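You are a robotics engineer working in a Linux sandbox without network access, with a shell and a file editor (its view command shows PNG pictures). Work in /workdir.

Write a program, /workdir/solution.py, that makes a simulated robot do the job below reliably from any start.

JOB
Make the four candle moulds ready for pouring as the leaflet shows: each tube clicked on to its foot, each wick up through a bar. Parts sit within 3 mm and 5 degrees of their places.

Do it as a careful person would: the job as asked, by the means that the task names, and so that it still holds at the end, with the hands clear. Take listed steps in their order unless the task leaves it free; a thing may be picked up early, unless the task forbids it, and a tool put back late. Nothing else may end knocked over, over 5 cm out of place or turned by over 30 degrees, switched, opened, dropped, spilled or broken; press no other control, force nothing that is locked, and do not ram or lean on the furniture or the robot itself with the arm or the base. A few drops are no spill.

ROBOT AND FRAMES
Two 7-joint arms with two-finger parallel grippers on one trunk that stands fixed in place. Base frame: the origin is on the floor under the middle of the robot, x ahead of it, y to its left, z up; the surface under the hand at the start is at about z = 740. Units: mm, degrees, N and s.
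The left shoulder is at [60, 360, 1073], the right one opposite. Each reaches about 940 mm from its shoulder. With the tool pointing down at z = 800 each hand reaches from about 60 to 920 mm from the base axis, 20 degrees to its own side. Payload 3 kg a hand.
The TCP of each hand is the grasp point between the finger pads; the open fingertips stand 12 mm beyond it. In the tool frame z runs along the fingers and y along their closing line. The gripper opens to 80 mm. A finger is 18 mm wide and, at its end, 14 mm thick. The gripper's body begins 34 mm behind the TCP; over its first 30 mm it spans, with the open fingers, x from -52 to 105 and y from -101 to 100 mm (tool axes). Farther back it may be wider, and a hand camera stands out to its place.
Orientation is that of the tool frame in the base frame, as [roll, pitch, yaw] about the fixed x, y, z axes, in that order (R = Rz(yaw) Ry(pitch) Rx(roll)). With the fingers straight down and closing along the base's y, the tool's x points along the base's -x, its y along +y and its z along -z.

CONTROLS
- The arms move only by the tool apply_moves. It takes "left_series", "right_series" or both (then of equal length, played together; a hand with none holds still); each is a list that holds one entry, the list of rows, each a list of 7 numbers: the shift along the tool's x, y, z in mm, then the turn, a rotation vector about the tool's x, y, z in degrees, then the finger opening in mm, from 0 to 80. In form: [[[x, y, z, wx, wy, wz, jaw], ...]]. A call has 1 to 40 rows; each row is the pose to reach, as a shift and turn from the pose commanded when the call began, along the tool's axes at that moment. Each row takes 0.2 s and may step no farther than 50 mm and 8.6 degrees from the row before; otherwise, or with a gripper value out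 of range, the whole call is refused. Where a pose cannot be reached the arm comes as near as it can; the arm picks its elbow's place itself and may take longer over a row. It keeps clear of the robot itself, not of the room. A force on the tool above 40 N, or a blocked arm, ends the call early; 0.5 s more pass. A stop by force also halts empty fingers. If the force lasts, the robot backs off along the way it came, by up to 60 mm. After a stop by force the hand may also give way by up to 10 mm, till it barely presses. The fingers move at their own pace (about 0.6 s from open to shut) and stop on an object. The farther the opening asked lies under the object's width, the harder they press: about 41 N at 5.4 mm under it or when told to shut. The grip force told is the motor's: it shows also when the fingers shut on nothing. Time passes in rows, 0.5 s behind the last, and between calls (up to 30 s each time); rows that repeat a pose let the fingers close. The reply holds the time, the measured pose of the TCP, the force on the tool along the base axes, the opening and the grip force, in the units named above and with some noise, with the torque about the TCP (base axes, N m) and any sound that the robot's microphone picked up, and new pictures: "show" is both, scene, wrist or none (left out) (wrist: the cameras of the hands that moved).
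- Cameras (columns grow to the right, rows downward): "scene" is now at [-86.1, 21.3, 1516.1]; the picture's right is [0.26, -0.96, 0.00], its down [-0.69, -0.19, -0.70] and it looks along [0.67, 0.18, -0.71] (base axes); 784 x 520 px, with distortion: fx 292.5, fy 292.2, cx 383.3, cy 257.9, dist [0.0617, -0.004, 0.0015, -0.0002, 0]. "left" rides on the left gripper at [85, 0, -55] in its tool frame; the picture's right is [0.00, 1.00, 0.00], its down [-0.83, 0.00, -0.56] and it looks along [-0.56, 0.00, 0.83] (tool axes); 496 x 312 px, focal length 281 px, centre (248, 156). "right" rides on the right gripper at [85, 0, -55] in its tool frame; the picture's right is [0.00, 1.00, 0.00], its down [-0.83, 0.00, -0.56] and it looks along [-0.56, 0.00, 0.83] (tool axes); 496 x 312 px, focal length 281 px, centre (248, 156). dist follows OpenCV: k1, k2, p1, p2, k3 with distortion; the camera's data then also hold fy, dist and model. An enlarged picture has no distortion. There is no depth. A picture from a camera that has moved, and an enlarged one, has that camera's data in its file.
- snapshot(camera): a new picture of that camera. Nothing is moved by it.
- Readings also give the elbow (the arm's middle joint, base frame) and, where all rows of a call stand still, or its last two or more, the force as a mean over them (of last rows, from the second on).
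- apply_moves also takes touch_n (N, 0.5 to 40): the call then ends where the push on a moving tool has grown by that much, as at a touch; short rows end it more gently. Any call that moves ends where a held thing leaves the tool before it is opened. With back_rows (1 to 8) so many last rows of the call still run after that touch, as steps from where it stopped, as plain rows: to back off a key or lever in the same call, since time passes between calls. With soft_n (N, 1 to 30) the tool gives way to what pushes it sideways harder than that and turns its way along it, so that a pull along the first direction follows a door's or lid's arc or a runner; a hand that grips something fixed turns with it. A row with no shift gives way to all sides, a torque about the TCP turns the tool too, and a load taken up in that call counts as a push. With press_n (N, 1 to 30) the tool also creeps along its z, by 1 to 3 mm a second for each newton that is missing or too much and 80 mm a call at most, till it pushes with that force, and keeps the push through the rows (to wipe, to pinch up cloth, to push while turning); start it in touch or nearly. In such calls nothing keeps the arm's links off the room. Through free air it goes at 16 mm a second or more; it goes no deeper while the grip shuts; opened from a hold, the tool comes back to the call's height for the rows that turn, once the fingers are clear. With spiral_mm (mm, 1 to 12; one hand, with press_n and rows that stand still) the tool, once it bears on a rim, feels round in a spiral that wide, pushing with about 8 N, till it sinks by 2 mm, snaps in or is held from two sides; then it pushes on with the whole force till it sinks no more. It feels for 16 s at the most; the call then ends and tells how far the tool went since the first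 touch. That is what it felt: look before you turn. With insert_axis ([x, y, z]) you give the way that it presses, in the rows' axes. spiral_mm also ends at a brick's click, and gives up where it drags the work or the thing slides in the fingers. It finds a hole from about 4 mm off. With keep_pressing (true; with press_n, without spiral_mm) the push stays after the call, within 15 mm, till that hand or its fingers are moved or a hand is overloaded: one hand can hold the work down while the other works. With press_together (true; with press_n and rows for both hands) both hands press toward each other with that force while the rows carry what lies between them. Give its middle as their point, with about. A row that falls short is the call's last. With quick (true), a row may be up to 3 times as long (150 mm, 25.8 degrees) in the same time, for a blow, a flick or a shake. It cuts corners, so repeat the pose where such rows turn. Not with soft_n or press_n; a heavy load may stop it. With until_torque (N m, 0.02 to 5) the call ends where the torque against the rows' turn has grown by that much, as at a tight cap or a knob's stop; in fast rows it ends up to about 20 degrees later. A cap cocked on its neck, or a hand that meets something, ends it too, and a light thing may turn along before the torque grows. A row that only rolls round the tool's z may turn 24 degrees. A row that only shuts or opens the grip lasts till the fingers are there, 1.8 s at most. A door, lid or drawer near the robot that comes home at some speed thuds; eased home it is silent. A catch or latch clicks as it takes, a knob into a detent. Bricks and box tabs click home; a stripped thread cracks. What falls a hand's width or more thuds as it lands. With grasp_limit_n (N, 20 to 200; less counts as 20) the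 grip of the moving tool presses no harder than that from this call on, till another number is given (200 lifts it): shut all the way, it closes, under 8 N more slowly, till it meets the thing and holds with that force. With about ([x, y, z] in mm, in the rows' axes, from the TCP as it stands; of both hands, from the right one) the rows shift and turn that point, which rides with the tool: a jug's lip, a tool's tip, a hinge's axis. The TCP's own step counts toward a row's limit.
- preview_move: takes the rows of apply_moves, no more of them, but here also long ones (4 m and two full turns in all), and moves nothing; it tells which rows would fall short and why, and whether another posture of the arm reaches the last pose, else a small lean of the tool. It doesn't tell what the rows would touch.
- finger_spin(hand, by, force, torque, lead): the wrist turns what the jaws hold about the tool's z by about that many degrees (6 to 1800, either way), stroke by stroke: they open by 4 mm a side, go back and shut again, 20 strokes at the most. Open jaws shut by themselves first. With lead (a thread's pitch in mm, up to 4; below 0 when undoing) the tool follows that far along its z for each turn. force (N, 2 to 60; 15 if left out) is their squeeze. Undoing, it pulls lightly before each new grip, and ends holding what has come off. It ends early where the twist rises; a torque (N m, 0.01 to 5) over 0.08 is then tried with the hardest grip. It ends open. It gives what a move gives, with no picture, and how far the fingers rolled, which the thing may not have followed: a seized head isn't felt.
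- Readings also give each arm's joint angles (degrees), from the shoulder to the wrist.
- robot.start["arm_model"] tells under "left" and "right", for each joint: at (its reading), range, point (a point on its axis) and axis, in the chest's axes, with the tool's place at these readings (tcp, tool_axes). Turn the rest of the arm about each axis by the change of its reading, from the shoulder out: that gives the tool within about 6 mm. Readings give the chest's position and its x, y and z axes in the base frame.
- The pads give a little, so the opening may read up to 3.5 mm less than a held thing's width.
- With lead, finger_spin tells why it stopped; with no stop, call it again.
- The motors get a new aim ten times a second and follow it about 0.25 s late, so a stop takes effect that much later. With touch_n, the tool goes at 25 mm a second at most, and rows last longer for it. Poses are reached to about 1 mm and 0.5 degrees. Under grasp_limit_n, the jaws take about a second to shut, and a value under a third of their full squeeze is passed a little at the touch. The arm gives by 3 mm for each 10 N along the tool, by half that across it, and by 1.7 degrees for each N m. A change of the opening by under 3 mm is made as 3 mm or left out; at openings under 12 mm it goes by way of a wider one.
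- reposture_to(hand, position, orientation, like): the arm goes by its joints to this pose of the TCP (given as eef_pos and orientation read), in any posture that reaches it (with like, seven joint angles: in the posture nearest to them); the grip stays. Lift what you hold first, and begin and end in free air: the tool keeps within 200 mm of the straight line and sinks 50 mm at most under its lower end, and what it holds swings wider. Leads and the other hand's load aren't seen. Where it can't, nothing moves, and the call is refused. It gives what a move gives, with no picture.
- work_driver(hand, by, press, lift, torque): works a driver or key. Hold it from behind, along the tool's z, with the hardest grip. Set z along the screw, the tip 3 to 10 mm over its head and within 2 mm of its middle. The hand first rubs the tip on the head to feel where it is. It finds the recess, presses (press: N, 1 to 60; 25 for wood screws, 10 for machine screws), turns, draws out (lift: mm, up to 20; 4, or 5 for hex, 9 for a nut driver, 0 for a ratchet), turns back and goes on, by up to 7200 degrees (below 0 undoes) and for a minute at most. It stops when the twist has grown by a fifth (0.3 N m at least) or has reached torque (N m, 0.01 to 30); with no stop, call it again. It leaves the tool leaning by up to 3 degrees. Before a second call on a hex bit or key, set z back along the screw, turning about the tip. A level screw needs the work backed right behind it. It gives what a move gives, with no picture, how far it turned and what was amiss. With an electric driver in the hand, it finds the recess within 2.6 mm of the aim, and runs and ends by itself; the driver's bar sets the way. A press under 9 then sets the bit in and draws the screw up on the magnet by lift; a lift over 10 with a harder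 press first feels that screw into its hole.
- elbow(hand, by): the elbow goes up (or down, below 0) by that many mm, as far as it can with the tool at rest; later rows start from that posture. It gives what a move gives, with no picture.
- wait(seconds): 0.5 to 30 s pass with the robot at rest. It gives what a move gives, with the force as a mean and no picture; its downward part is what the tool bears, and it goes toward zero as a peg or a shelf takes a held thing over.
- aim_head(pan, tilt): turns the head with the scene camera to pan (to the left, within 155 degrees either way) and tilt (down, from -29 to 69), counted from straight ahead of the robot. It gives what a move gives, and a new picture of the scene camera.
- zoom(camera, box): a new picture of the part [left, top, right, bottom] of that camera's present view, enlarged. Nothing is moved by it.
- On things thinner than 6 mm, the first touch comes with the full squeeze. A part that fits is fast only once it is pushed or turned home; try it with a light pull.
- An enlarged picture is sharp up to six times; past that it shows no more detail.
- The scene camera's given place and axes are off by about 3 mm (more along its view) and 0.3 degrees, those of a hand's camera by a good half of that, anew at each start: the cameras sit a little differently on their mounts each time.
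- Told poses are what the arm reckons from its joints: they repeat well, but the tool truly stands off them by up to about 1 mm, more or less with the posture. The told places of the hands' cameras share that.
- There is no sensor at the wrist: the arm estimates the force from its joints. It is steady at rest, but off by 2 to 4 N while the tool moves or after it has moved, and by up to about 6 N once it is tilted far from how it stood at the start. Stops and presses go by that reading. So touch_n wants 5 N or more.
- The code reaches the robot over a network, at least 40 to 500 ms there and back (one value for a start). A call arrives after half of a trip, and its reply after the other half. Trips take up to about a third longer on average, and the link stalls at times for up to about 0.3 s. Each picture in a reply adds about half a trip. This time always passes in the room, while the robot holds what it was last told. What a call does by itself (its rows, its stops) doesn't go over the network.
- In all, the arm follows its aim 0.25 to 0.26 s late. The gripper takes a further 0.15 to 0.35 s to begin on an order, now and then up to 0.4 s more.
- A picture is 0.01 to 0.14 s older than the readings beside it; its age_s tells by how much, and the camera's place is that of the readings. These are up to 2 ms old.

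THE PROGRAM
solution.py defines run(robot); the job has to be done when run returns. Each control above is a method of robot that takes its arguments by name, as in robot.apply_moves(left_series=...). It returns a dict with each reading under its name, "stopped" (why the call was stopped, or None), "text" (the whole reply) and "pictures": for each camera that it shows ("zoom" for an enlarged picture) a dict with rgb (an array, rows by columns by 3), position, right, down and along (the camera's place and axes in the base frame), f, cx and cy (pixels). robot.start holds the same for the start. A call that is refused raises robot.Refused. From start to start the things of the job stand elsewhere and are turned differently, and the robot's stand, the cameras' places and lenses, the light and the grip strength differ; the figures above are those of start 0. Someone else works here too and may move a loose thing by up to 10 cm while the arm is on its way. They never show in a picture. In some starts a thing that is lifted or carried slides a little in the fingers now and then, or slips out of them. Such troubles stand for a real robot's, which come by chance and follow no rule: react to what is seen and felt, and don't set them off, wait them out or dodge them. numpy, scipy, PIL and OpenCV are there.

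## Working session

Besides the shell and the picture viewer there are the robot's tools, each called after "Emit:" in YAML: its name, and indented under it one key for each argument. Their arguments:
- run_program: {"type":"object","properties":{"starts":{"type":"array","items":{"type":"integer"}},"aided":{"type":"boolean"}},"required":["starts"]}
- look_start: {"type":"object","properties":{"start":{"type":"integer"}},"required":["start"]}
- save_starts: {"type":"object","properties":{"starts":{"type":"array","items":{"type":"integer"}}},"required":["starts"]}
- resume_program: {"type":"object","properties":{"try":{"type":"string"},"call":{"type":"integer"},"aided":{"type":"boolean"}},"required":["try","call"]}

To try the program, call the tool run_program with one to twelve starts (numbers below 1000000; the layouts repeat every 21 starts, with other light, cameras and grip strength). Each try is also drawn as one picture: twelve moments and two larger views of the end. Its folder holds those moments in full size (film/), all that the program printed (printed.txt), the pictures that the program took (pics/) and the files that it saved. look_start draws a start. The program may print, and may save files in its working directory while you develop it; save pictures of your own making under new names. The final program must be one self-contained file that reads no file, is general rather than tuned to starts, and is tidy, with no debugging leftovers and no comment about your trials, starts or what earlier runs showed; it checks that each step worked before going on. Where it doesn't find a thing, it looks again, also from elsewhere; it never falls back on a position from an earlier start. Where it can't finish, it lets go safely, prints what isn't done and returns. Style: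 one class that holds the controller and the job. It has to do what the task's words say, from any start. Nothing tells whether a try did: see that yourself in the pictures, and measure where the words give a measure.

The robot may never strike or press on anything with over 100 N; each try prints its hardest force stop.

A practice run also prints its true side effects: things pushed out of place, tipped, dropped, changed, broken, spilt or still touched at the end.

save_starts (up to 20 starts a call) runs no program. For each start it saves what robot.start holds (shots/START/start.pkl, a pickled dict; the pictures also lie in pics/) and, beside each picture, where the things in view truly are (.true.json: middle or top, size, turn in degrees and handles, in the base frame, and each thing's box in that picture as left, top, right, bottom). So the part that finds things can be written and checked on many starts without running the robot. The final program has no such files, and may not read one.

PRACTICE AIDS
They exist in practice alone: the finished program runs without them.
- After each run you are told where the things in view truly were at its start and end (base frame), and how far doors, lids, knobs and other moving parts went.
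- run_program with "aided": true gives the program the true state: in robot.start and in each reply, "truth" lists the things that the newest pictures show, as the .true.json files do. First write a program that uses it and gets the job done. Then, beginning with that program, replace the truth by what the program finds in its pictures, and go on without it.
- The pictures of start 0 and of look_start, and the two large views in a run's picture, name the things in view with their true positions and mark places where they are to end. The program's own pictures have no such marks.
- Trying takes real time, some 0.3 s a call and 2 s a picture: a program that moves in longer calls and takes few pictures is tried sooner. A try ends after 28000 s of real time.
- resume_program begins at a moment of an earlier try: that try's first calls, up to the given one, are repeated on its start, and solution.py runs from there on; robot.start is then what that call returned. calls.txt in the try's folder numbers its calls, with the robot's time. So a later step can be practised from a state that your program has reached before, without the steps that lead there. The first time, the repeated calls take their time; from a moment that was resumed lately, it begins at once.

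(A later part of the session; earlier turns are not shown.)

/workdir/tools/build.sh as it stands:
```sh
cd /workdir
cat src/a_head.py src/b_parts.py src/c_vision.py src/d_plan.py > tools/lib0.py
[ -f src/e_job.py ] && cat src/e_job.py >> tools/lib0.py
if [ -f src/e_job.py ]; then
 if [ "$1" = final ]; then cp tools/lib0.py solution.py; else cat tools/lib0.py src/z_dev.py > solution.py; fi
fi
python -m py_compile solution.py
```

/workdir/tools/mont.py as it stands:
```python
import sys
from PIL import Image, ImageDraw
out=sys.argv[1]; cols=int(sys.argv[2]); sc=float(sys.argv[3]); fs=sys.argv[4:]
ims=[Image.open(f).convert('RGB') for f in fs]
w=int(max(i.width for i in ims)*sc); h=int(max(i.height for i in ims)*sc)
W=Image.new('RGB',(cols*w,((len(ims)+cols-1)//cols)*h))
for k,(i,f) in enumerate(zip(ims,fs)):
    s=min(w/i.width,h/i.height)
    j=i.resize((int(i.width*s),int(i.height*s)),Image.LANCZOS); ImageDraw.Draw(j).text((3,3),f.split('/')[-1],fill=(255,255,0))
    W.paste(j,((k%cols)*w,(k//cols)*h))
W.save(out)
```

```bash
cd /workdir && sed -n 1,300p src/c_vision.py
```

```text
# ---------------------------------------------------------------------------- pictures

SHOULDERS = {"left": np.array([60.0, 360, 1073]), "right": np.array([60.0, -360, 1073])}
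TABLE_FRONT = 280
GAMMA = 1.7  # power that turns the grey values of a picture into light
BORDER = 70  # cells by which a shape may be slid across a picture


def make_view(picture, correction=np.eye(4), fingers=()):
    """A picture with its camera; its covers are the (shape, pose) pairs that may hide things."""
    camera = shift(picture["position"])
    axes = np.column_stack([picture["right"], picture["down"], picture["along"]])
    camera[:3, :3] = Rotation.from_matrix(axes).as_matrix()
    logs = np.log(cv2.GaussianBlur(picture["rgb"].astype(np.float32), (0, 0), 0.8) + 30)
    tones = cv2.transform(logs, np.array([[0.33, 0.34, 0.33], [1.2, -1.2, 0], [0, 0.7, -0.7]]))
    grain = length(tones[::4, 2::4][:, :tones.shape[1] // 4]
                   - tones[::4, ::4][:, :tones.shape[1] // 4]) / 2
    return Record(camera=camera @ correction, f=picture["f"], tones=tones, maps={},
                  centre=np.array([picture["cx"], picture["cy"]]),
                  fingers=list(fingers), covers=list(fingers),
                  size=np.array(tones.shape[1::-1]), taken=np.zeros(tones.shape[:2], np.uint8),
                  faint=max(0.012, 1.6 * np.median(grain[grain > 0])))


def stitch(tiles):
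    """One picture out of enlargements taken from the same place."""
    f = np.mean([t["f"] for t in tiles])
    spans = [(np.array([(0, 0), t["rgb"].shape[1::-1]]) - (t["cx"], t["cy"])) / t["f"] * f
             for t in tiles]
    low = np.min(spans, (0, 1))
    size = tuple((np.max(spans, (0, 1)) - low).astype(int))
    rgb, total = np.zeros((*size[::-1], 3), np.uint8), np.zeros(size[::-1], np.float32)
    for tile, span in zip(tiles, spans):
        warp = np.column_stack([np.eye(2) * f / tile["f"], span[0] - low])
        inward = [np.minimum(np.arange(n) - a, b - np.arange(n))
                  for n, a, b in zip(size, *(span - low))]
        across, down = (np.exp(np.clip(d, -30, 20) / 4 + 5).astype(np.float32) for d in inward)
        weight = np.outer(down, across)
        laid = cv2.warpAffine(tile["rgb"], warp, size, borderMode=cv2.BORDER_REPLICATE)
        rgb = cv2.blendLinear(rgb, laid, total, weight)
        total += weight
    return dict(tiles[0], rgb=rgb, f=f, cx=-low[0], cy=-low[1])


def project(view, points):
    local = (points - view.camera[:3, 3]) @ view.camera[:3, :3]
    return view.centre + view.f * local[..., :2] / np.maximum(local[..., 2:], 1.0)


def on_level(view, pixel, z):
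    """Where the line of sight through a pixel meets the height z."""
    ray = view.camera[:3, :3] @ [*(pixel - view.centre) / view.f, 1]
    return view.camera[:3, 3] + ray * (z - view.camera[2, 3]) / ray[2]


def pixels_per_mm(view, point):
    return view.f / max((point - view.camera[:3, 3]) @ view.camera[:3, 2], 60.0)


def tones_at(view, pixels):
    pixels = pixels.astype(np.float32)
    return cv2.remap(view.tones, pixels[..., 0], pixels[..., 1], cv2.INTER_LINEAR,
                     borderMode=cv2.BORDER_REPLICATE)


def hidden(points, eye, covers, margin=0.8):
    """Which of the points lie behind one of the covers, or nearly so, seen from the eye."""
    result = np.zeros(len(points), bool)
    sights = unit(points - eye)
    for shape, pose in covers:
        middle = pose[:3, 3] - eye
        near = np.flatnonzero(middle @ middle - (sights @ middle) ** 2 < shape.radius ** 2)
        if not len(near):
            continue
        starts = (points[near] - pose[:3, 3]) @ pose[:3, :3]
        rays = -middle @ pose[:3, :3] - starts
        for hull in shape.hulls:
            rate = rays @ hull[:, :3].T + 1e-9
            meet = (hull[:, 3] + margin - starts @ hull[:, :3].T) / rate
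            enter = np.where(rate < 0, meet, 0).max(1, initial=0)
            leave = np.where(rate > 0, meet, 1).min(1, initial=1)
            blocked = enter < leave
            if shape.kind == "tube":
                blocked &= ~in_bore(shape, [starts + k[:, None] * rays for k in (enter, leave)], 3)
            result[near] |= blocked
    return result


def in_bore(tube, ends, wall):
    """Which lines, given by their two ends, keep that far inside the sides of a tube."""
    sides = tube.hulls[0][:-2]
    return np.all(np.array(ends) @ sides[:, :3].T < sides[:, 3] - wall, (0, 2))


def seen_edges(shape, pose, view, covers=None):
    """The shape's edge points that show: places, pixels, picture normals and their share."""
    if shape.kind == "group":
        members = [(member, pose @ place) for member, place in shape.members]
        *found, shares = zip(*(seen_edges(*member, view, view.covers + members[:i] + members[i + 1:])
                               for i, member in enumerate(members)))
        return *map(np.vstack, found), max(shares)
    eye = view.camera[:3, 3]
    edges = shape.edges
    to_eye = (eye - pose[:3, 3]) @ pose[:3, :3] - edges[:, :3]
    first, second = (np.einsum("ij,ij->i", to_eye, edges[:, i:i + 3]) > 0 for i in (6, 9))
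    if shape.kind == "tube":  # its far mouth may show through the near one
        exits = edges[:, :3] - to_eye * 2 * edges[:, 2:3] / (to_eye[:, 2:] + 1e-9)
        first |= in_bore(shape, (exits, edges[:, :3]), 1.8)
    edges = edges[np.where(edges[:, 12] > 0, first != second, first | second)]
    points = carry(pose, edges[:, :3])
    pixels = project(view, points)
    along = project(view, carry(pose, edges[:, :3] + edges[:, 3:6])) - pixels
    keep = length(along) > 0.25 * pixels_per_mm(view, pose[:3, 3])
    if len(shape.hulls) > 1:
        keep &= ~hidden(points, eye, [(shape, pose)], -0.3)
    facing = max(keep.sum(), 1)
    keep &= np.all((pixels > 3) & (pixels < view.size - 4), 1)
    keep[keep] = ~hidden(points[keep], eye, view.covers if covers is None else covers)
    return points[keep], pixels[keep], unit(along[keep]) @ [[0, 1], [-1, 0]], keep.sum() / facing


def edge_peaks(view, pixels, normals, reach):
    """Offsets and strengths (0 to 1) of the picture's edges across each edge point."""
    steps = np.arange(-reach - 2, reach + 3)
    line = pixels[:, None] + steps[:, None] * normals[:, None]
    side = 1.5 * (normals @ [[0, 1], [-1, 0]])[:, None]
    before, middle, after = (tones_at(view, line + k * side) for k in (-1, 0, 1))
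    profile = (before + middle + after) / 3
    slope = length(profile[:, 2:] - profile[:, :-2]) / 2
    plain = slope * np.exp(GAMMA * (profile[:, 1:-1, 0] - 5))  # undoes the logarithm
    left, peak, right = plain[:, :-2], plain[:, 1:-1], plain[:, 2:]
    clean = np.maximum(slope[:, 1:-1] - length(after - before)[:, 2:-2] / 2, 0) ** 2
    strength = clean / (clean + view.faint ** 2) * ((peak >= left) & (peak > right))
    fine = (right - left) / np.maximum(2 * (2 * peak - left - right), 1e-6)
    return steps[2:-2] + np.clip(fine, -0.5, 0.5), strength


def directions(normals):
    """Sorts picture normals into twelve directions."""
    return np.round(np.arctan2(normals[:, 1], normals[:, 0]) * 12 / np.pi).astype(int) % 12


def balance(normals):
    """Weights that sum to one and keep edges of one direction from outvoting the rest."""
    index = directions(normals)
    count = np.bincount(index, minlength=12) / len(index)
    weights = (count[index] + 0.6 * (count[index - 1] + count[index - 11]) + 0.03) ** -0.6
    return weights / weights.sum()


def account_for(shape, pose, view):
    """Notes that the thing hides what is behind it, and that its edges are no other's."""
    for pixel in seen_edges(shape, pose, view)[1]:
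        radius = int(np.clip(shape.radius / 35, 2, 8) * pixels_per_mm(view, pose[:3, 3]) + 0.5)
        cv2.circle(view.taken, tuple(pixel.round().astype(int).tolist()), radius, 1, -1)
    if shape is not BOARD:
        view.covers.append((shape, pose))


def support(shape, pose, views, enough=0.6):
    """How well the views bear the shape's edges out (0 to 1), if enough of them show."""
    scores, shares = [0.0], [1e-6]
    for view in views:
        points, pixels, normals, share = seen_edges(shape, pose, view)
        if len(points) > 10:
            slack = max(0.9, 0.33 * pixels_per_mm(view, points.mean(0)))
            offset, strength = edge_peaks(view, pixels, normals, int(2 * slack) + 1)
            borne = (strength * np.exp(-0.5 * (offset / slack) ** 2)).max(1)
            taken = view.taken[pixels[:, 1].astype(int), pixels[:, 0].astype(int)] > 0
            scores.append(np.where(taken, np.minimum(borne, 0.4), borne) @ balance(normals))
            shares.append(share)
    return np.average(scores, weights=shares) * min(1, sum(shares) / enough) ** 0.5


def fit(shape, pose, views, doubt, expected=None, slacks=(1.5, 0.8, 0.4, 0.2), enough=0.6):
    """Draws the pose on to the edges of the views; returns its support and the pose.

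    doubt: how far the pose may lie from the expected one, in mm and degrees about x, y, z.
    """
    expected = pose if expected is None else expected
    stiffness = np.diag(1 / np.square(np.asarray(doubt, float)))
    for slack in slacks:
        sets = []
        for view in views:
            points, pixels, normals, _ = seen_edges(shape, pose, view)
            if len(points) < 6:
                continue
            arms = np.radians(points - pose[:3, 3])
            motions = [X, Y, Z, np.cross(X, arms), np.cross(Y, arms), np.cross(Z, arms)]
            rates = np.column_stack([np.sum((project(view, points + m) - pixels) * normals, 1)
                                     for m in motions])
            sigma = max(0.7, slack * pixels_per_mm(view, points.mean(0)))
            sets.append((rates, sigma, *edge_peaks(view, pixels, normals, int(3 * sigma) + 2)))
        drift = np.r_[pose[:3, 3] - expected[:3, 3], rotation_vector(pose @ inv(expected))]
        step = np.zeros(6)
        for _ in range(6):
            matrix, pull = stiffness.copy(), -stiffness @ drift
            for rates, sigma, offset, strength in sets:
                weight = strength * np.exp(-0.5 * ((offset - (rates @ step)[:, None]) / sigma) ** 2)
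                weight /= (weight.sum(1, keepdims=True) + 0.3) * 2 * sigma ** 2
                weight *= min(1, 40 / len(rates))  # neighbouring points err alike
                matrix += rates.T @ (rates * weight.sum(1, keepdims=True))
                pull += rates.T @ (weight * offset).sum(1)
            step = np.linalg.solve(matrix, pull)
        if shape.sides == ROUND:
            step[3:] -= pose[:3, 2] * (pose[:3, 2] @ step[3:])
        pose = shift(step[:3]) @ turned(pose, step[3:])
    return support(shape, pose, views, enough), pose


def edge_maps(view, cell):
    """How strongly an edge of each of twelve directions shows in cells of that many pixels."""
    if cell not in view.maps:
        dx, dy = (cv2.Sobel(view.tones, cv2.CV_32F, *order, scale=1 / 8)
                  for order in ((1, 0), (0, 1)))
        xx, xy, yy = (np.einsum("ijk,ijk->ij", a, b) for a, b in ((dx, dx), (dx, dy), (dy, dy)))
        power = np.hypot(xx - yy, 2 * xy)
        strength = power / (power + np.float32(1.5 * view.faint) ** 2)
        heading = np.arctan2(2 * xy, xx - yy)
        layers = []
        for k in range(12):
            layer = strength * np.clip(3.5 * np.cos(heading - k * np.pi / 6) - 2.4, 0, 1)
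            layer = cv2.dilate(layer, np.ones((cell | 1, cell | 1), np.uint8))
            layers.append(cv2.GaussianBlur(layer, (0, 0), 0.4 * cell)[::cell, ::cell].copy())
        layers = np.array(layers) - 0.5 * np.mean(layers, 0)
        view.maps[cell] = np.pad(layers, ((0, 0), (BORDER, BORDER + 1), (BORDER, BORDER + 1)))
    return view.maps[cell]


def best_first(pairs):
    return sorted(pairs, key=lambda pair: -pair[0])


def slide(shape, poses, view, reach, grain=1.5, peaks=1, covers=None):
    """Slides each pose across the view by up to `reach` mm; (score, pose) pairs, best first."""
    scale = pixels_per_mm(view, np.mean([pose[:3, 3] for pose in poses], 0))
    cell = min((2, 3, 4, 6, 9, 14), key=lambda size: abs(size - grain * scale))
    span = min(int(reach * scale / cell) + 1, BORDER)
    maps = edge_maps(view, cell)[:, BORDER - span:, BORDER - span:]
    windows = np.lib.stride_tricks.sliding_window_view(maps, (2 * span + 1,) * 2, (1, 2))
    found = []
    for pose in poses:
        _, pixels, normals, share = seen_edges(shape, pose, view, covers)
        if len(pixels) < 12:
            continue
        pixels, normals = (a[::len(a) // 130 + 1] for a in (pixels, normals))
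        column, row = np.round(pixels / cell).astype(int).T
        weights = np.float32(balance(normals) * min(1, share / 0.6) ** 0.5)
        scores = np.tensordot(weights, windows[directions(normals), row, column], 1)
        for _ in range(peaks):
            down, right = np.unravel_index(scores.argmax(), scores.shape)
            step = view.camera[:3, :2] @ (right - span, down - span) * cell
            found.append((scores.max(), shift(step / pixels_per_mm(view, pose[:3, 3])) @ pose))
            cv2.circle(scores, (int(right), int(down)), 8, -1.0, -1)
    return best_first(found)


def track(shape, pose, view, reach, doubt):
    """Finds a thing again near its pose, however little of it shows; support and pose."""
    starts = [pose] + [start for _, start in slide(shape, [pose], view, reach)]
    return best_first(fit(shape, start, [view], doubt, pose if reach < 20 else start,
                          (3, 1.5, 0.8, 0.4, 0.2)[2 * (reach < 20):], 0.05) for start in starts)[0]


def level(shape, pose):
    """The pose without its tilt, if it nearly stands or lies flat."""
    up = pose[:3, 2]
    if abs(up[2]) > np.cos(np.radians(5.5)):
        return turned(pose, swing(up, Z * np.sign(up[2])))
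    if abs(up[2]) < np.sin(np.radians(2.5)) and shape.kind != "wick":
        return turned(pose, swing(up, up * (1, 1, 0)))
    return pose


def settle(shape, pose, views, floors):
    """The fine fit of a loose thing, set on one of the floors if it can be; support and pose."""
    slacks = 0.8, 0.4, 0.3
    score, pose = fit(shape, pose, views, (4, 4, 4, 6, 6, 6), slacks=slacks)
    sight = unit(pose[:3, 3] - views[-1].camera[:3, 3])
    for stance, tilt in ((level(shape, pose), 0.01), (pose, 3)):
        fits = best_first(fit(shape, shift(sight * gap / max(-sight[2], 0.3)) @ stance, views,
                              (4, 4, 0.02, tilt, tilt, 6), slacks=slacks)
                          for gap in bottom(shape, stance) - floors if abs(gap) < 7)
        if fits and fits[0][0] > min(score - 0.15, 0.55):
            return fits[0]
    return score, pose


def identify(shape, pose, view, floors):
    """Finds a loose thing in a close view, given its rough pose; support and pose."""
    up = pose[:3, 2]
    flat = turned(pose, swing(up, Z * np.sign(up[2]))) if abs(up[2]) > 0.6 else pose
    plain = [turned(flat, Z * a) for a in range(-27, 28, 9)]
    tilted = [pose] + [turned(flat, twist) for twist in ring(6, 11, 0)]
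    if shape.kind == "bar":
        tilted += [flat @ turn(X * a) for a in (-40, -25, 25, 40, 90)]
    best = 0.0, pose
    for reach, stances in product((30, 6), (plain, tilted)):
        pixel = project(view, best[1][:3, 3])
```

```bash
cd /workdir && python tools/mont.py /tmp/m.png 3 0.5 runs/015_start7/o/113.jpg runs/015_start7/o/132.jpg runs/016_start0/o/095.jpg runs/016_start15/o/098.jpg runs/017_start20/o/110.jpg runs/017_start20/o/166.jpg; grep -h -E '#(113|132)' runs/015_start7/log.txt; grep -h -E '#(095|099)' runs/016_start0/log.txt; grep -h -B3 -A3 -E '#(110|166)' runs/017_start20/log.txt | cut -c1-200
```

```text
    track group 0.00 [765.1 129.6 751.4] tilt0.0 yaw-90.0 d[0. 0. 0.] r[-0. -0.  0.]  TRUE err[ 0.1 -0.4 -0.6] yaw-90 tilt0 #113
    track group 0.00 [765.7 130.1 751.4] tilt0.0 yaw-90.0 d[0. 0. 0.] r[-0. -0. -0.]  TRUE err[ 0.7  0.1 -0.6] yaw-90 tilt0 #132
    track group 0.00 [764.3  80.5 752. ] tilt0.0 yaw-90.1 d[0. 0. 0.] r[ 0. -0. -0.]  TRUE err[-0.7  0.5  0. ] yaw-90 tilt0 #095
    track group 0.00 [764.3  80.6 752. ] tilt0.0 yaw-90.0 d[0. 0. 0.] r[ 0. -0. -0.]  TRUE err[-0.7  0.6  0. ] yaw-90 tilt0 #099
    c362 r 12 {'touch_n': 12} at [805.  -78.  831.1] d[-0.1 -0.2 -0.2] r[ 0.  -0.1  0.1] F [0.5, -2.1, 2.2] gap 54.7   
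    c363 r 2  at [805.  -77.9 831.4] d[0.  0.1 0.3] r[-0.1  0.1 -0. ] F [0.6, -1.9, 1.9] gap 41.9   
    in_hand tube 0.80 [637.  149.9 946.4] tilt1.0 yaw38.3 d[-0.5 -1.5  1.8] r[-0.5  0.8 -0.6]  TRUE err[ 5.  -0.1 -1.6] yaw-52 tilt1 #109
    track group 0.54 [676.3 172.6 751.6] tilt0.0 yaw37.5 d[ 4.1 -0.5  0.1] r[-0.  0. -0.]  TRUE err[ 4.3 -0.4 -0.4] yaw37 tilt0 #110
    in_hand tube 0.75 [639.  150.5 831. ] tilt0.1 yaw37.4 d[ 0.1 -0.2 -0. ] r[ 0. -0. -0.]  TRUE err[ 5.  -0.5 -2. ] yaw-53 tilt0 #111
    track group 0.53 [677.1 172.1 751. ] tilt0.0 yaw37.5 d[ 0.7 -0.5 -0.5] r[0. 0. 0.]  TRUE err[ 5.1 -0.9 -1. ] yaw37 tilt0 #112
    c375 r 18 {'touch_n': 7} at [636.9 150.6 858.8] d[0.3 0.8 7.8] r[-0.3 -0.   0.4] F [0.8, -1.7, 3.0] gap 41.9 part z814.4 stopped in row 15 (right hand): the force on the tool changed by as much as
--
    c514 r 12 {'touch_n': 12} at [ 624.3 -285.9  761.2] d[ 0.6 -0.1 -0. ] r[-0.2  0.2  0.2] F [0.0, -1.6, 1.6] gap 30.2   
    c515 r 2  at [ 624.3 -285.9  761.2] d[0. 0. 0.] r[ 0. -0.  0.] F [0.0, -1.6, 1.6] gap 17.6   
    in_hand bar 0.51 [631.7 148.3 913.2] tilt3.3 yaw37.8 d[ 2.5 -1.  -1.7] r[-0.2  3.2 -0.2]  TRUE err[-0.3 -2.7  1.2] yaw38 tilt0 #165
    track group 0.58 [675.6 171.8 751. ] tilt0.0 yaw37.6 d[ 4.5 -1.3 -0.4] r[-0. -0. -0.]  TRUE err[ 3.6 -1.2 -1. ] yaw37 tilt0 #166
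    in_hand bar 0.66 [641.6 152.3 896. ] tilt2.1 yaw37.9 d[-4.1 -0.7  3. ] r[-0.1 -2.2 -0.1]  TRUE err[ 3.6 -0.7 -2. ] yaw38 tilt3 #167
    track group 0.61 [676.  172.2 750.8] tilt0.0 yaw37.5 d[ 0.4  0.4 -0.7] r[-0. -0. -0.]  TRUE err[ 4.  -0.8 -1.2] yaw37 tilt0 #168
    in_hand bar 0.70 [638.3 149.2 899. ] tilt0.4 yaw37.8 d[ 0.1 -0.4  0.1] r[-0.   0.1 -0.1]  TRUE err[ 3.3 -0.8 -2. ] yaw38 tilt1 #169
```

View /tmp/m.png

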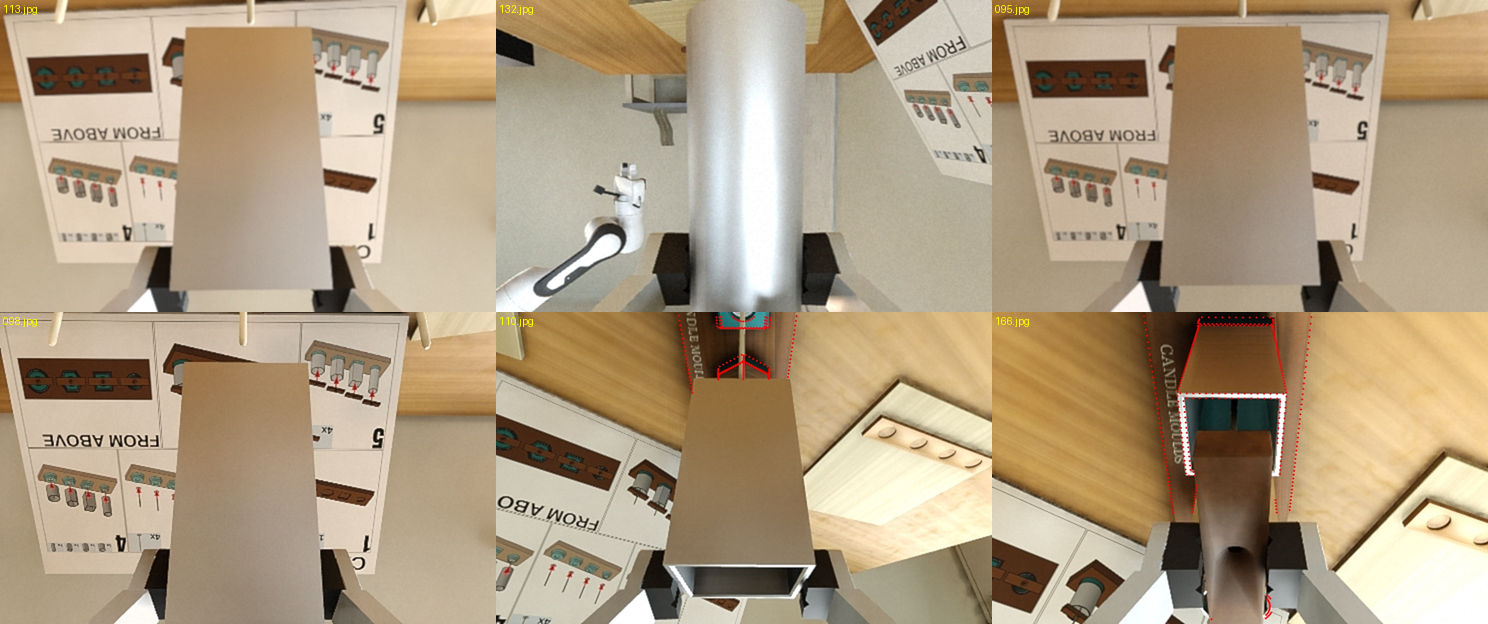

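```bash
cd /workdir/tools && timeout 560 python acc2.py '01[567]*' | tail -14
```

```text
  015s0#038  wick 0.70 [  5.6   2.9 -11.1   0. ] 0.68 [-0.2 -0.  -0.1  0. ]
  015s7#005  foot 0.25 [-1.6 -1.3  7.3 58.1] None None
  016s5#060  wick 0.69 [  3.8   3.3 -10.5   0. ] 0.73 [1.2 0.9 0.5 0. ]
  016s5#163  bar 0.77 [ 2.2 -0.4 -1.5  0. ] 0.73 [ 2.3 -0.2 -1.5  0. ]
  017s1#093  tube 0.78 [ 1.2 -0.2  0.1  0. ] 0.54 [-0.3 -0.2  0.1  0. ]
  017s1#108  tube 0.80 [ -0.3   0.7 -24.9   0. ] 0.78 [ -0.2   0.7 -24.9   0. ]
  017s20#106  tube 0.57 [11.  -2.4 -8.5  0. ] 0.59 [ 3.6 -2.6 -0.4  0.7]
  017s20#113  tube 0.61 [ 0.2  0.5 -0.3 -0. ] 0.69 [ 1.2  0.8 -0.2 -4.4]
  017s20#136  bar 0.83 [-0.4 -0.3 -0.6  0. ] 0.53 [-0.3 -0.2 -0.6  0. ]
  017s20#140  bar 0.82 [ 1.7 -2.2 -0.6  0. ] 0.70 [ 1.5 -2.2 -0.6  0. ]
  017s20#158  bar 0.70 [ 5.6 -3.1 -8.5  0. ] 0.45 [ 5.5 -3.  -8.6  0. ]
  017s20#162  bar 0.72 [ 1.6 -2.8 -0.6  0. ] 0.62 [ 1.2 -2.8 -0.6  0. ]
  017s20#174  bar 0.74 [ 2.7  0.5 -0.6  0. ] 0.67 [ 2.6  0.5 -0.6  0. ]
false [('016s5#234', 'bar?', 0.44), ('016s5#244', 'bar?', 0.57), ('016s5#253', 'bar?', 0.45), ('016s5#256', 'bar?', 0.49), ('016s5#257', 'bar?', 0.49)]
```

```bash
cd /workdir && bash tools/build.sh && timeout 400 tools/mk 9 | tail -5; ls src
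```

```text
9 The:r38/38(5)w56 Tsq:r30/30(4) Tsl:R10/10(4),l10/10 34s
a_head.py
b_parts.py
c_vision.py
d_plan.py
e_job.py
z_dev.py
```

Emit:
run_program:
  starts: [13,5,7,9]
  aided: true

```text
start 13: the program ran to its end; ended at 1041 s after 573 calls; force stops 0; side effects: none; picture: runs/018_start13/film.png
truly, at the start (base frame, mm): mould base middle [715.0, 130.0, 752.0], turned -90.0 degrees; slim mould foot middle [715.0, 498.0, 761.0], turned -78.0 degrees; tabbed wick middle [617.0, 517.0, 806.0], turned -78.0 degrees; wick bar middle [746.0, -60.0, 753.0], turned -1.0 degrees; square mould foot middle [603.0, 239.0, 753.0], turned 180.0 degrees; tabbed wick middle [629.0, 462.0, 806.0], turned -78.0 degrees; wick bar middle [764.0, -322.0, 751.0], turned 139.0 degrees; hexagon mould foot middle [758.0, 349.0, 761.0], turned -173.0 degrees; tabbed wick middle [640.0, 407.0, 806.0], turned -78.0 degrees; wick bar middle [569.0, 114.0, 745.0], turned 153.0 degrees; wide mould foot middle [724.0, 576.0, 761.0], turned -106.0 degrees; tabbed wick middle [652.0, 352.0, 806.0], turned -78.0 degrees; wick bar middle [696.0, -410.0, 745.0], turned -167.0 degrees; slim mould tube middle [615.0, 1.0, 788.0], turned 44.0 degrees; square mould tube middle [798.0, -129.0, 789.0], turned -80.0 degrees; hexagon mould tube middle [709.0, -144.0, 784.0], turned -80.0 degrees
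truly, at the end (base frame, mm): mould base middle [715.0, 130.0, 752.0], turned -90.0 degrees; slim mould foot middle [719.0, 254.0, 769.0], turned -73.0 degrees; tabbed wick middle [720.0, 254.0, 833.0], turned -116.0 degrees; wick bar middle [721.0, 8.0, 841.0], turned 91.0 degrees; square mould foot middle [720.0, 174.0, 769.0], turned 90.0 degrees; tabbed wick middle [720.0, 173.0, 833.0], turned -107.0 degrees; wick bar middle [721.0, 173.0, 861.0], turned 90.0 degrees; hexagon mould foot middle [720.0, 92.0, 769.0], turned 150.0 degrees; tabbed wick middle [720.0, 92.0, 833.0], turned -91.0 degrees; wick bar middle [720.0, 92.0, 851.0], turned 90.0 degrees; wide mould foot middle [721.0, 8.0, 769.0], turned 172.0 degrees; tabbed wick middle [721.0, 7.0, 833.0], turned -107.0 degrees; wick bar middle [720.0, 254.0, 875.0], turned 90.0 degrees; slim mould tube middle [719.0, 254.0, 822.0], turned 64.0 degrees; square mould tube middle [720.0, 174.0, 815.0], turned -180.0 degrees; hexagon mould tube middle [720.0, 92.0, 810.0], turned -150.0 degrees

start 5: the program ran to its end; ended at 1074 s after 679 calls; force stops 0; side effects: none; picture: runs/018_start5/film.png
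truly, at the start (base frame, mm): mould base middle [765.0, 130.0, 752.0], turned -90.0 degrees; slim mould foot middle [774.0, 507.0, 761.0], turned -80.0 degrees; tabbed wick middle [677.0, 530.0, 806.0], turned -80.0 degrees; wick bar middle [863.0, 158.0, 745.0], turned -113.0 degrees; square mould foot middle [654.0, 212.0, 753.0], turned -120.0 degrees; tabbed wick middle [686.0, 474.0, 806.0], turned -80.0 degrees; wick bar middle [652.0, -296.0, 753.0], turned 173.0 degrees; hexagon mould foot middle [787.0, 352.0, 761.0], turned -79.0 degrees; tabbed wick middle [696.0, 419.0, 806.0], turned -80.0 degrees; wick bar middle [733.0, -64.0, 751.0], turned 19.0 degrees; wide mould foot middle [832.0, 575.0, 761.0], turned 59.0 degrees; tabbed wick middle [705.0, 364.0, 806.0], turned -80.0 degrees; wick bar middle [755.0, -342.0, 750.0], turned 60.0 degrees; slim mould tube middle [549.0, -2.0, 788.0], turned -133.0 degrees; square mould tube middle [854.0, -125.0, 789.0], turned -78.0 degrees; hexagon mould tube middle [753.0, -129.0, 784.0], turned 92.0 degrees
truly, at the end (base frame, mm): mould base middle [765.0, 130.0, 752.0], turned -90.0 degrees; slim mould foot middle [770.0, 253.0, 769.0], turned -70.0 degrees; tabbed wick middle [770.0, 173.0, 833.0], turned -109.0 degrees; wick bar middle [770.0, 252.0, 875.0], turned 90.0 degrees; square mould foot middle [770.0, 173.0, 769.0], turned -180.0 degrees; tabbed wick middle [770.0, 92.0, 833.0], turned -101.0 degrees; wick bar middle [770.0, 7.0, 841.0], turned -90.0 degrees; hexagon mould foot middle [770.0, 92.0, 769.0], turned 150.0 degrees; tabbed wick middle [770.0, 8.0, 833.0], turned -110.0 degrees; wick bar middle [770.0, 173.0, 861.0], turned -90.0 degrees; wide mould foot middle [771.0, 7.0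, 769.0], turned 20.0 degrees; tabbed wick middle [771.0, 253.0, 833.0], turned -58.0 degrees; wick bar middle [770.0, 92.0, 851.0], turned 90.0 degrees; slim mould tube middle [770.0, 253.0, 822.0], turned -110.0 degrees; square mould tube middle [770.0, 173.0, 815.0], turned 0.0 degrees; hexagon mould tube middle [770.0, 92.0, 810.0], turned 30.0 degrees

start 7: the program ran to its end; ended at 1718 s after 1109 calls; force stops 0; side effects: none; picture: runs/018_start7/film.png
truly, at the start (base frame, mm): mould base middle [765.0, 130.0, 752.0], turned -90.0 degrees; slim mould foot middle [802.0, 519.0, 761.0], turned -87.0 degrees; tabbed wick middle [667.0, 517.0, 806.0], turned -78.0 degrees; wick bar middle [585.0, 254.0, 745.0], turned -144.0 degrees; square mould foot middle [914.0, 429.0, 761.0], turned 111.0 degrees; tabbed wick middle [679.0, 462.0, 806.0], turned -78.0 degrees; wick bar middle [622.0, 119.0, 745.0], turned 44.0 degrees; hexagon mould foot middle [795.0, 389.0, 761.0], turned -91.0 degrees; tabbed wick middle [690.0, 407.0, 806.0], turned -78.0 degrees; wick bar middle [648.0, -27.0, 745.0], turned -100.0 degrees; wide mould foot middle [891.0, 596.0, 760.0], turned -23.0 degrees; tabbed wick middle [702.0, 352.0, 806.0], turned -78.0 degrees; wick bar middle [665.0, -320.0, 753.0], turned 142.0 degrees; slim mould tube middle [949.0, -330.0, 758.0], turned -147.0 degrees; square mould tube middle [823.0, -82.0, 789.0], turned -35.0 degrees; hexagon mould tube middle [745.0, -110.0, 784.0], turned -100.0 degrees
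truly, at the end (base frame, mm): mould base middle [765.0, 130.0, 752.0], turned -90.0 degrees; slim mould foot middle [770.0, 254.0, 769.0], turned -127.0 degrees; tabbed wick middle [769.0, 254.0, 833.0], turned -106.0 degrees; wick bar middle [770.0, 6.0, 841.0], turned -88.0 degrees; square mould foot middle [770.0, 174.0, 769.0], turned -180.0 degrees; tabbed wick middle [770.0, 173.0, 833.0], turned -97.0 degrees; wick bar middle [769.0, 174.0, 861.0], turned -90.0 degrees; hexagon mould foot middle [770.0, 92.0, 769.0], turned -150.0 degrees; tabbed wick middle [770.0, 91.0, 833.0], turned -99.0 degrees; wick bar middle [757.0, 6.0, 819.0], turned 122.0 degrees; wide mould foot middle [769.0, 8.0, 769.0], turned 111.0 degrees; tabbed wick middle [770.0, 7.0, 833.0], turned -109.0 degrees; wick bar middle [770.0, 91.0, 851.0], turned 90.0 degrees; slim mould tube middle [770.0, 254.0, 822.0], turned 53.0 degrees; square mould tube middle [770.0, 174.0, 815.0], turned 0.0 degrees; hexagon mould tube middle [770.0, 92.0, 810.0], turned -150.0 degrees

start 9: the program ran to its end; ended at 789 s after 530 calls; force stops 0; side effects: none; picture: runs/018_start9/film.png
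truly, at the start (base frame, mm): mould base middle [715.0, 130.0, 752.0], turned -90.0 degrees; slim mould foot middle [688.0, 446.0, 761.0], turned -162.0 degrees; tabbed wick middle [617.0, 517.0, 806.0], turned -78.0 degrees; wick bar middle [584.0, 72.0, 745.0], turned 127.0 degrees; square mould foot middle [610.0, 312.0, 761.0], turned -33.0 degrees; tabbed wick middle [629.0, 462.0, 806.0], turned -78.0 degrees; wick bar middle [494.0, 8.0, 745.0], turned 100.0 degrees; hexagon mould foot middle [775.0, 348.0, 761.0], turned 3.0 degrees; tabbed wick middle [640.0, 407.0, 806.0], turned -78.0 degrees; wick bar middle [678.0, -261.0, 753.0], turned 108.0 degrees; wide mould foot middle [504.0, 550.0, 753.0], turned -7.0 degrees; tabbed wick middle [652.0, 352.0, 806.0], turned -78.0 degrees; wick bar middle [461.0, -219.0, 745.0], turned 124.0 degrees; slim mould tube middle [839.0, -222.0, 796.0], turned 120.0 degrees; square mould tube middle [804.0, -125.0, 789.0], turned -78.0 degrees; hexagon mould tube middle [715.0, -144.0, 784.0], turned -78.0 degrees
truly, at the end (base frame, mm): mould base middle [715.0, 130.0, 752.0], turned -90.0 degrees; slim mould foot middle [720.0, 254.0, 769.0], turned 161.0 degrees; tabbed wick middle [719.0, 254.0, 833.0], turned -116.0 degrees; wick bar middle [719.0, 7.0, 841.0], turned 89.0 degrees; square mould foot middle [720.0, 174.0, 769.0], turned 180.0 degrees; tabbed wick middle [720.0, 174.0, 833.0], turned -107.0 degrees; wick bar middle [720.0, 92.0, 851.0], turned 90.0 degrees; hexagon mould foot middle [720.0, 92.0, 769.0], turned -30.0 degrees; tabbed wick middle [720.0, 92.0, 833.0], turned -99.0 degrees; wick bar middle [720.0, 175.0, 861.0], turned 91.0 degrees; wide mould foot middle [720.0, 7.0, 769.0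], turned -57.0 degrees; tabbed wick middle [720.0, 7.0, 833.0], turned -112.0 degrees; wick bar middle [719.0, 255.0, 875.0], turned 90.0 degrees; slim mould tube middle [720.0, 254.0, 822.0], turned 169.0 degrees; square mould tube middle [720.0, 174.0, 815.0], turned 0.0 degrees; hexagon mould tube middle [720.0, 92.0, 810.0], turned -150.0 degrees
```

```bash
cd /workdir && cat tools/sm tools/sec; tools/sm 13 5 7 9
```

```text
#!/bin/bash
for s in $@; do echo "#### $s"; /workdir/tools/lg $s | grep -E '!!!|END|Not done|Trace|Error|press_n|above 40|inspect [1-9]|REFUSED' | cut -c1-${W:-190} | uniq -c | sed 's/^ *1 //'; done
#!/bin/bash
# sec START 'pattern' [nth]: one section of the log
/workdir/tools/lg $1 | awk -v p="$2" -v n="${3:-1}" '/^==/{on=($0~p && ++k==n)} on' | sed 's/tilt/t/g; s/ yaw/ y/g' | cut -c1-${W:-170}
#### 13
 inspect 1.0 mm 0.2 deg
      4  REFUSED reposture_to it found no way there; nothing moved
 inspect 2.1 mm 1.2 deg
END t1041 calls 569 cpu 102
#### 5
 inspect 1.7 mm 0.3 deg
!!! c149 wick of the wide mould: the left arm did not arrive (out of reach)
 inspect 1.0 mm 0.5 deg
      2  REFUSED reposture_to it found no way there; nothing moved
!!! c451 bar of the wide mould: the fingertip does not meet it
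 inspect 1.8 mm 0.5 deg
!!! c528 bar of the hexagon mould: it slipped out of the fingers
 inspect 1.1 mm 0.4 deg
END t1074 calls 677 cpu 113
#### 7
!!! c120 foot of the square mould: it slipped out of the fingers
!!! c449 tube of the slim mould: it slipped out of the fingers
!!! c524 bar of the wide mould: it is not to be seen in its place
!!! c587 bar of the wide mould: it does not go home
 inspect 4.2 mm 3.3 deg
 inspect 2.2 mm 1.3 deg
 inspect 1.8 mm 1.2 deg
 inspect 1.3 mm 0.6 deg
!!! c735 bar of the square mould: it is not where it was seen
!!! c805 bar of the slim mould: it is not where it was seen
!!! c836 bar of the slim mould: it is not where it was seen
!!! c866 bar of the slim mould: it is not where it was seen
!!! c896 bar of the slim mould: it is not where it was seen
!!! c926 bar of the slim mould: it is not where it was seen
!!! c957 bar of the slim mould: it is not where it was seen
!!! c1029 bar of the slim mould: it is not where it was seen
!!! c1069 bar of the slim mould: it is not where it was seen
Not done: bar of the slim mould
END t1715 calls 1109 cpu 209
#### 9
 REFUSED reposture_to it found no way there; nothing moved
!!! c296 tube of the square mould: its seat is not where it was
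 inspect 2.3 mm 1.4 deg
 inspect 1.1 mm 0.3 deg
END t789 calls 529 cpu 81
```

```bash
cd /workdir && W=200 tools/sec 7 'bar of the wide' 1;  W=200 tools/sec 7 'bar of the wide' 2
```

```text
== bar of the wide mould t889 call 524 cpu96
 plan right cost1.6 direct w18 pick [644 -54 754 -10 5 -64] place [770 -20 850 -10 2 -71] 1.3s
 identify bar 0.72 [648 -25.4 744.4] t0.0 y80.0 d[-0.5 1.2 0] r[0 0 -0.2] E[0 1.6 -0.6] y-100 t0 #146
 plan right cost1.5 direct w18 pick [643 -52 754 -10 5 -64] place [770 -20 850 -10 2 -71] 1.3s
 settle bar 0.56 [648.1 -25.3 744.4] t0.0 y80.1 d[0.1 0.1 0] r[0 0 0.1] E[0.1 1.7 -0.6] y-100 t0 #147
 fit bar 0.55 [648.2 -24.4 744.4] t0.0 y80.1 d[0.2 0.8 0] r[0 0 0] E[0.2 2.6 -0.6] y-100 t0 #148
 c534 r 12 T12} at [644 -51.2 754] d[0.5 0.3 -0.1] r[0 -0.2 0] F [-0.9 1.0 -0.7] gap 30.2 
 c535 r 2 at [643.9 -51.1 753.9] d[-0.1 0.1 -0.1] r[0 0 0] F [-1.0 0.9 -0.9] gap 17.3 
 in_hand bar 0.59 [769.8 4.6 899.8] t21.3 y89.9 d[5.5 0.1 12.3] r[0.2 21.3 0.1] E[-0.2 -1.4 -14.2] y-90 t0 #149
 track group 0.57 [765.3 131.1 751.7] t0.0 y-89.8 d[0.6 0.1 0.2] r[0 0 0] E[0.3 1.1 -0.3] y-90 t0 #150
 in_hand bar 0.80 [770.8 16.5 899.1] t0.1 y90.4 d[-6.8 0 4.8] r[0 0 0] E[-0.2 12.5 -13.9] y-89 t21 #151
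 track group 0.62 [765.4 131.6 751.8] t0.0 y-89.8 d[0 0.5 0.4] r[0 0 0] E[0.4 1.6 -0.2] y-90 t0 #152
 in_hand bar 0.91 [770.9 9.9 894.8] t8.2 y89.9 d[1.9 0 5.5] r[-0.1 8.6 0] E[-0.1 13.9 -19.2] y-90 t22 #153
 track group 0.60 [765.2 131.8 751.8] t0.0 y-89.8 d[-0.1 0.2 0.3] r[0 0 0] E[0.2 1.8 -0.2] y-90 t0 #154
 in_hand bar 0.86 [770.5 7.3 895.4] t6.9 y90.3 d[3.8 0 2.5] r[0 7 0] E[-0.5 15.3 -21.6] y-90 t30 #155
 track group 0.60 [765.3 132.2 751.9] t0.0 y-89.8 d[0.1 0.5 0.4] r[0 0 0] E[0.3 2.2 -0.1] y-90 t0 #156
 c559 r 46 T7} at [770.9 -32.8 845.8] d[-0.1 0.6 0.7] r[0 -0.1 -0.1] F [-1.3 1.5 -0.6] gap 17.3 part z834.2 
 c560 r 2 at [770.9 -32.8 845.9] d[0 0 0.1] r[0 0 0] F [-1.2 1.5 -0.7] gap 17.3 part z834.3 
 height -6.0
 c561 r 2 at [770.9 -32.6 846.9] d[0 0.2 1] r[0 0 0] F [-1.3 1.3 -0.6] gap 24.1 
 track group 0.49 [765.1 132.3 752.2] t0.0 y-89.7 d[-0.2 0.1 0.7] r[0 0 0.1] E[0.1 2.3 0.2] y-90 t0 #157
 track bar 0.29 [765.7 12.5 840.7] t1.0 y87.5 d[-5 3.1 0] r[-0.3 -1 -2.8] E[4.7 6.5 22.7] y123 t117 #158
!!! c524 bar of the wide mould: it is not to be seen in its place
 at c563 None []
 stock c570 #159 bar LOST
 stock c578 #160 
 stock c587 #161 bar[676 351 756]t43(E133)
== bar of the wide mould t982 call 587 cpu108
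 plan left cost1.3 direct w18 pick [602 100 754 -10 -6 85] place [771 37 850 -10 2 -72] 1.3s
 identify bar 0.85 [622.8 119.8 744.4] t0.0 y44.0 d[0.8 0.8 0] r[0 0 0.1] E[0.8 0.8 -0.6] y44 t0 #162
 plan left cost1.3 direct w18 pick [603 101 754 -10 -6 85] place [771 37 850 -10 2 -72] 1.2s
 settle bar 0.61 [622.9 120 744.4] t0.0 y44.0 d[0.1 0.2 0] r[0 0 0] E[0.9 1 -0.6] y44 t0 #163
 fit bar 0.63 [623.3 120.5 744.4] t0.0 y44.0 d[0.4 0.5 0] r[0 0 0] E[1.3 1.5 -0.6] y44 t0 #164
 c594 l 13 T12} at [603.3 101.3 753.6] d[-0.2 -0.1 -0.5] r[0 0.1 0] F [-1.1 0.1 -0.3] gap 30.2 
 c595 l 2 at [603.2 101.4 753.6] d[-0.1 0.1 0] r[0 0 0] F [-0.4 0.1 -1.3] gap 17.3 
 in_hand bar 0.58 [770.4 11.5 917] t3.1 y-89.9 d[2.3 0 -4] r[-0.2 -3.1 -0.1] E[0.4 1.5 3] y-90 t0 #165
 track group 0.66 [765 130.6 751.6] t0.0 y-89.7 d[-0.1 -1.8 0.2] r[0 0 0] E[0 0.6 -0.4] y-90 t0 #166
 in_hand bar 0.52 [770.3 6.8 898.9] t0.2 y-90.0 d[0 0 0.1] r[0 0 0.1] E[0.3 0.8 2.9] y-90 t3 #167
 track group 0.63 [765 130.6 751.5] t0.0 y-89.7 d[0.1 0.1 0] r[0 0 0] E[0 0.6 -0.5] y-90 t0 #168
 c610 l 46 T7} at [770.3 32.4 867.1] d[-0.3 0.3 27] r[0.3 -0.2 0] F [-0.7 1.9 -1.5] gap 17.3 part z859.9 TOUCH 
 height 19.9
 in_hand bar 0.51 [770.2 8.3 913.1] t0.4 y-89.7 d[0 0.1 -0.1] r[0 0.1 0] E[0.2 1.3 3.1] y-90 t3 #169
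 track group 0.67 [763.9 130.3 751.5] t0.0 y-89.8 d[-1.2 -0.3 0.1] r[0 0 0] E[-1.1 0.3 -0.5] y-90 t0 #170
 in_hand bar 0.49 [769.3 7.3 899.5] t0.2 y-89.7 d[0 0.1 0] r[0 0.1 0] E[0.3 1.3 2.5] y-90 t3 #171
 track group 0.64 [763.8 130.2 751.5] t0.0 y-89.8 d[-0.1 -0.1 0] r[0 0 0] E[-1.2 0.2 -0.5] y-90 t0 #172
 c621 l 46 T7} at [769.8 32.8 868.1] d[0.7 1 28.1] r[0 0.2 0] F [0.2 1.0 0.0] gap 17.3 part z861.2 TOUCH 
 height 21.2
 in_hand bar 0.53 [769.7 6.3 911.9] t0.2 y-89.7 d[0 0.1 0] r[0 0 0] E[0.7 1.3 2.9] y-90 t3 #173
 track group 0.67 [764.1 130.1 751.5] t0.0 y-89.7 d[0.3 -0.1 0] r[0 0 0] E[-0.9 0.1 -0.5] y-90 t0 #174
 in_hand bar 0.55 [769.6 6.9 899] t0.3 y-89.6 d[0 0 0.2] r[0 -0.1 -0.1] E[0.6 0.9 3] y-90 t3 #175
 track group 0.64 [763.9 130.1 751.5] t0.0 y-89.7 d[-0.2 0 0] r[0 0 0] E[-1.1 0.1 -0.5] y-90 t0 #176
 c636 l 46 T7} at [769.3 32.6 868.1] d[0.1 0.9 27.9] r[0 0.1 0.1] F [-1.2 0.6 -0.2] gap 17.3 part z861.0 TOUCH 
 height 21.0
!!! c587 bar of the wide mould: it does not go home
 at c637 None []
 in_hand bar 0.48 [519.8 -0.6 772.4] t0.1 y0.5 d[0 -0.2 0] r[0 0 -0.2] E[-0.2 0.4 3.4] y0 t3 #177
 c643 l 12 T7} at [496 -1.2 753.9] d[0.6 -1.3 6.3] r[0 -0.1 -0.1] F [-0.2 0.3 -0.8] gap 17.3 part z746.9 TOUCH 
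 height -0.5
 c644 l 2 at [496.1 -0.1 753.2] d[0.1 1.1 -0.7] r[-0.1 0.2 -0.1] F [-0.6 0.4 -1.1] gap 24.1 
 stock c652 #178 
 stock c658 #179 
```

```bash
cd /workdir && python tools/mont.py /tmp/m.png 3 0.5 runs/018_start7/o/{148,149,151,153,155,158,165,167,175}.jpg; sed -n '/^def in_hand/,/^def looks_right/p' src/c_vision.py; grep -n -A22 'def bar_shape\|def make_bar' src/b_parts.py
```

```text
def in_hand(shape, held, tool, view):
    """Finds a thing between the pads, along which it may have slid; support and pose in the tool."""
    back = inv(tool)
    view = Record(**{**vars(view), "camera": back @ view.camera,
                     "covers": [(cover, back @ pose) for cover, pose in view.covers]})
    still = fit(shape, held, [view], (0.25, 0.25, 0.25, 0.3, 0.7, 0.3), enough=0.15)
    slid = [fit(shape, shift(0, 0, dz) @ turn(Y * a) @ held, [view], (3, 0.5, 3, 1, 6, 1),
                slacks=(3, 1.5, 0.8, 0.4, 0.2), enough=0.15) for dz in (0, 5) for a in (-8, 0, 8)]
    best = best_first(slid)[0]
    return best if best[0] > still[0] + 0.07 else still


def looks_right(shape, pose, view):
102:def bar_shape():
103-    hole = [(ring(ROUND, 2.15, 1.6 * side), side * Z) for side in (1, -1)]
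104-    shape = make_shape("bar", 4, [block(73.6, 17.65, 9.9)], hole, spacing=2)
105-    shape.twins = spins(2) + [FLIP @ spin for spin in spins(2)]
106-    shape.rests = [rest(shape, X * 0, 180)]
107-    shape.odd_rests = [rest(shape, X * 90, 180), rest(shape, X * 32, 360)]
108-    shape.grips = [grip((x, 0, pad_reach(a) - 3.2), a, 18, abs(x) / 40)
109-                   for x in (0, -14, 14, -27, 27) for a in LEANS if abs(a) <= 50]
110-    shape.grips += [grip(Z * (pad_reach(a) - depth), a, width, cost, across)
111-                    for depth, width, cost, across in ((0.5, 18, 2, 0), (3.2, 74, 3, 90),
112-                                                       (0.5, 74, 5, 90))
113-                    for a in LEANS if abs(a) <= 60]
114-    return shape
115-
116-
117-def make_seats():
118-    """The parts' places on the base, in the order of the leaflet.
119-
120-    entry: the height from which a part has to come straight down; lead: the height at which it
121-    meets the part below; play: the height under which it can't be resting on a rim.
122-    """
123-    wick, bar, moulds = wick_shape(), bar_shape(), []
124-    wick_top = RECESS_FLOOR + 110 - SHOULDER
```

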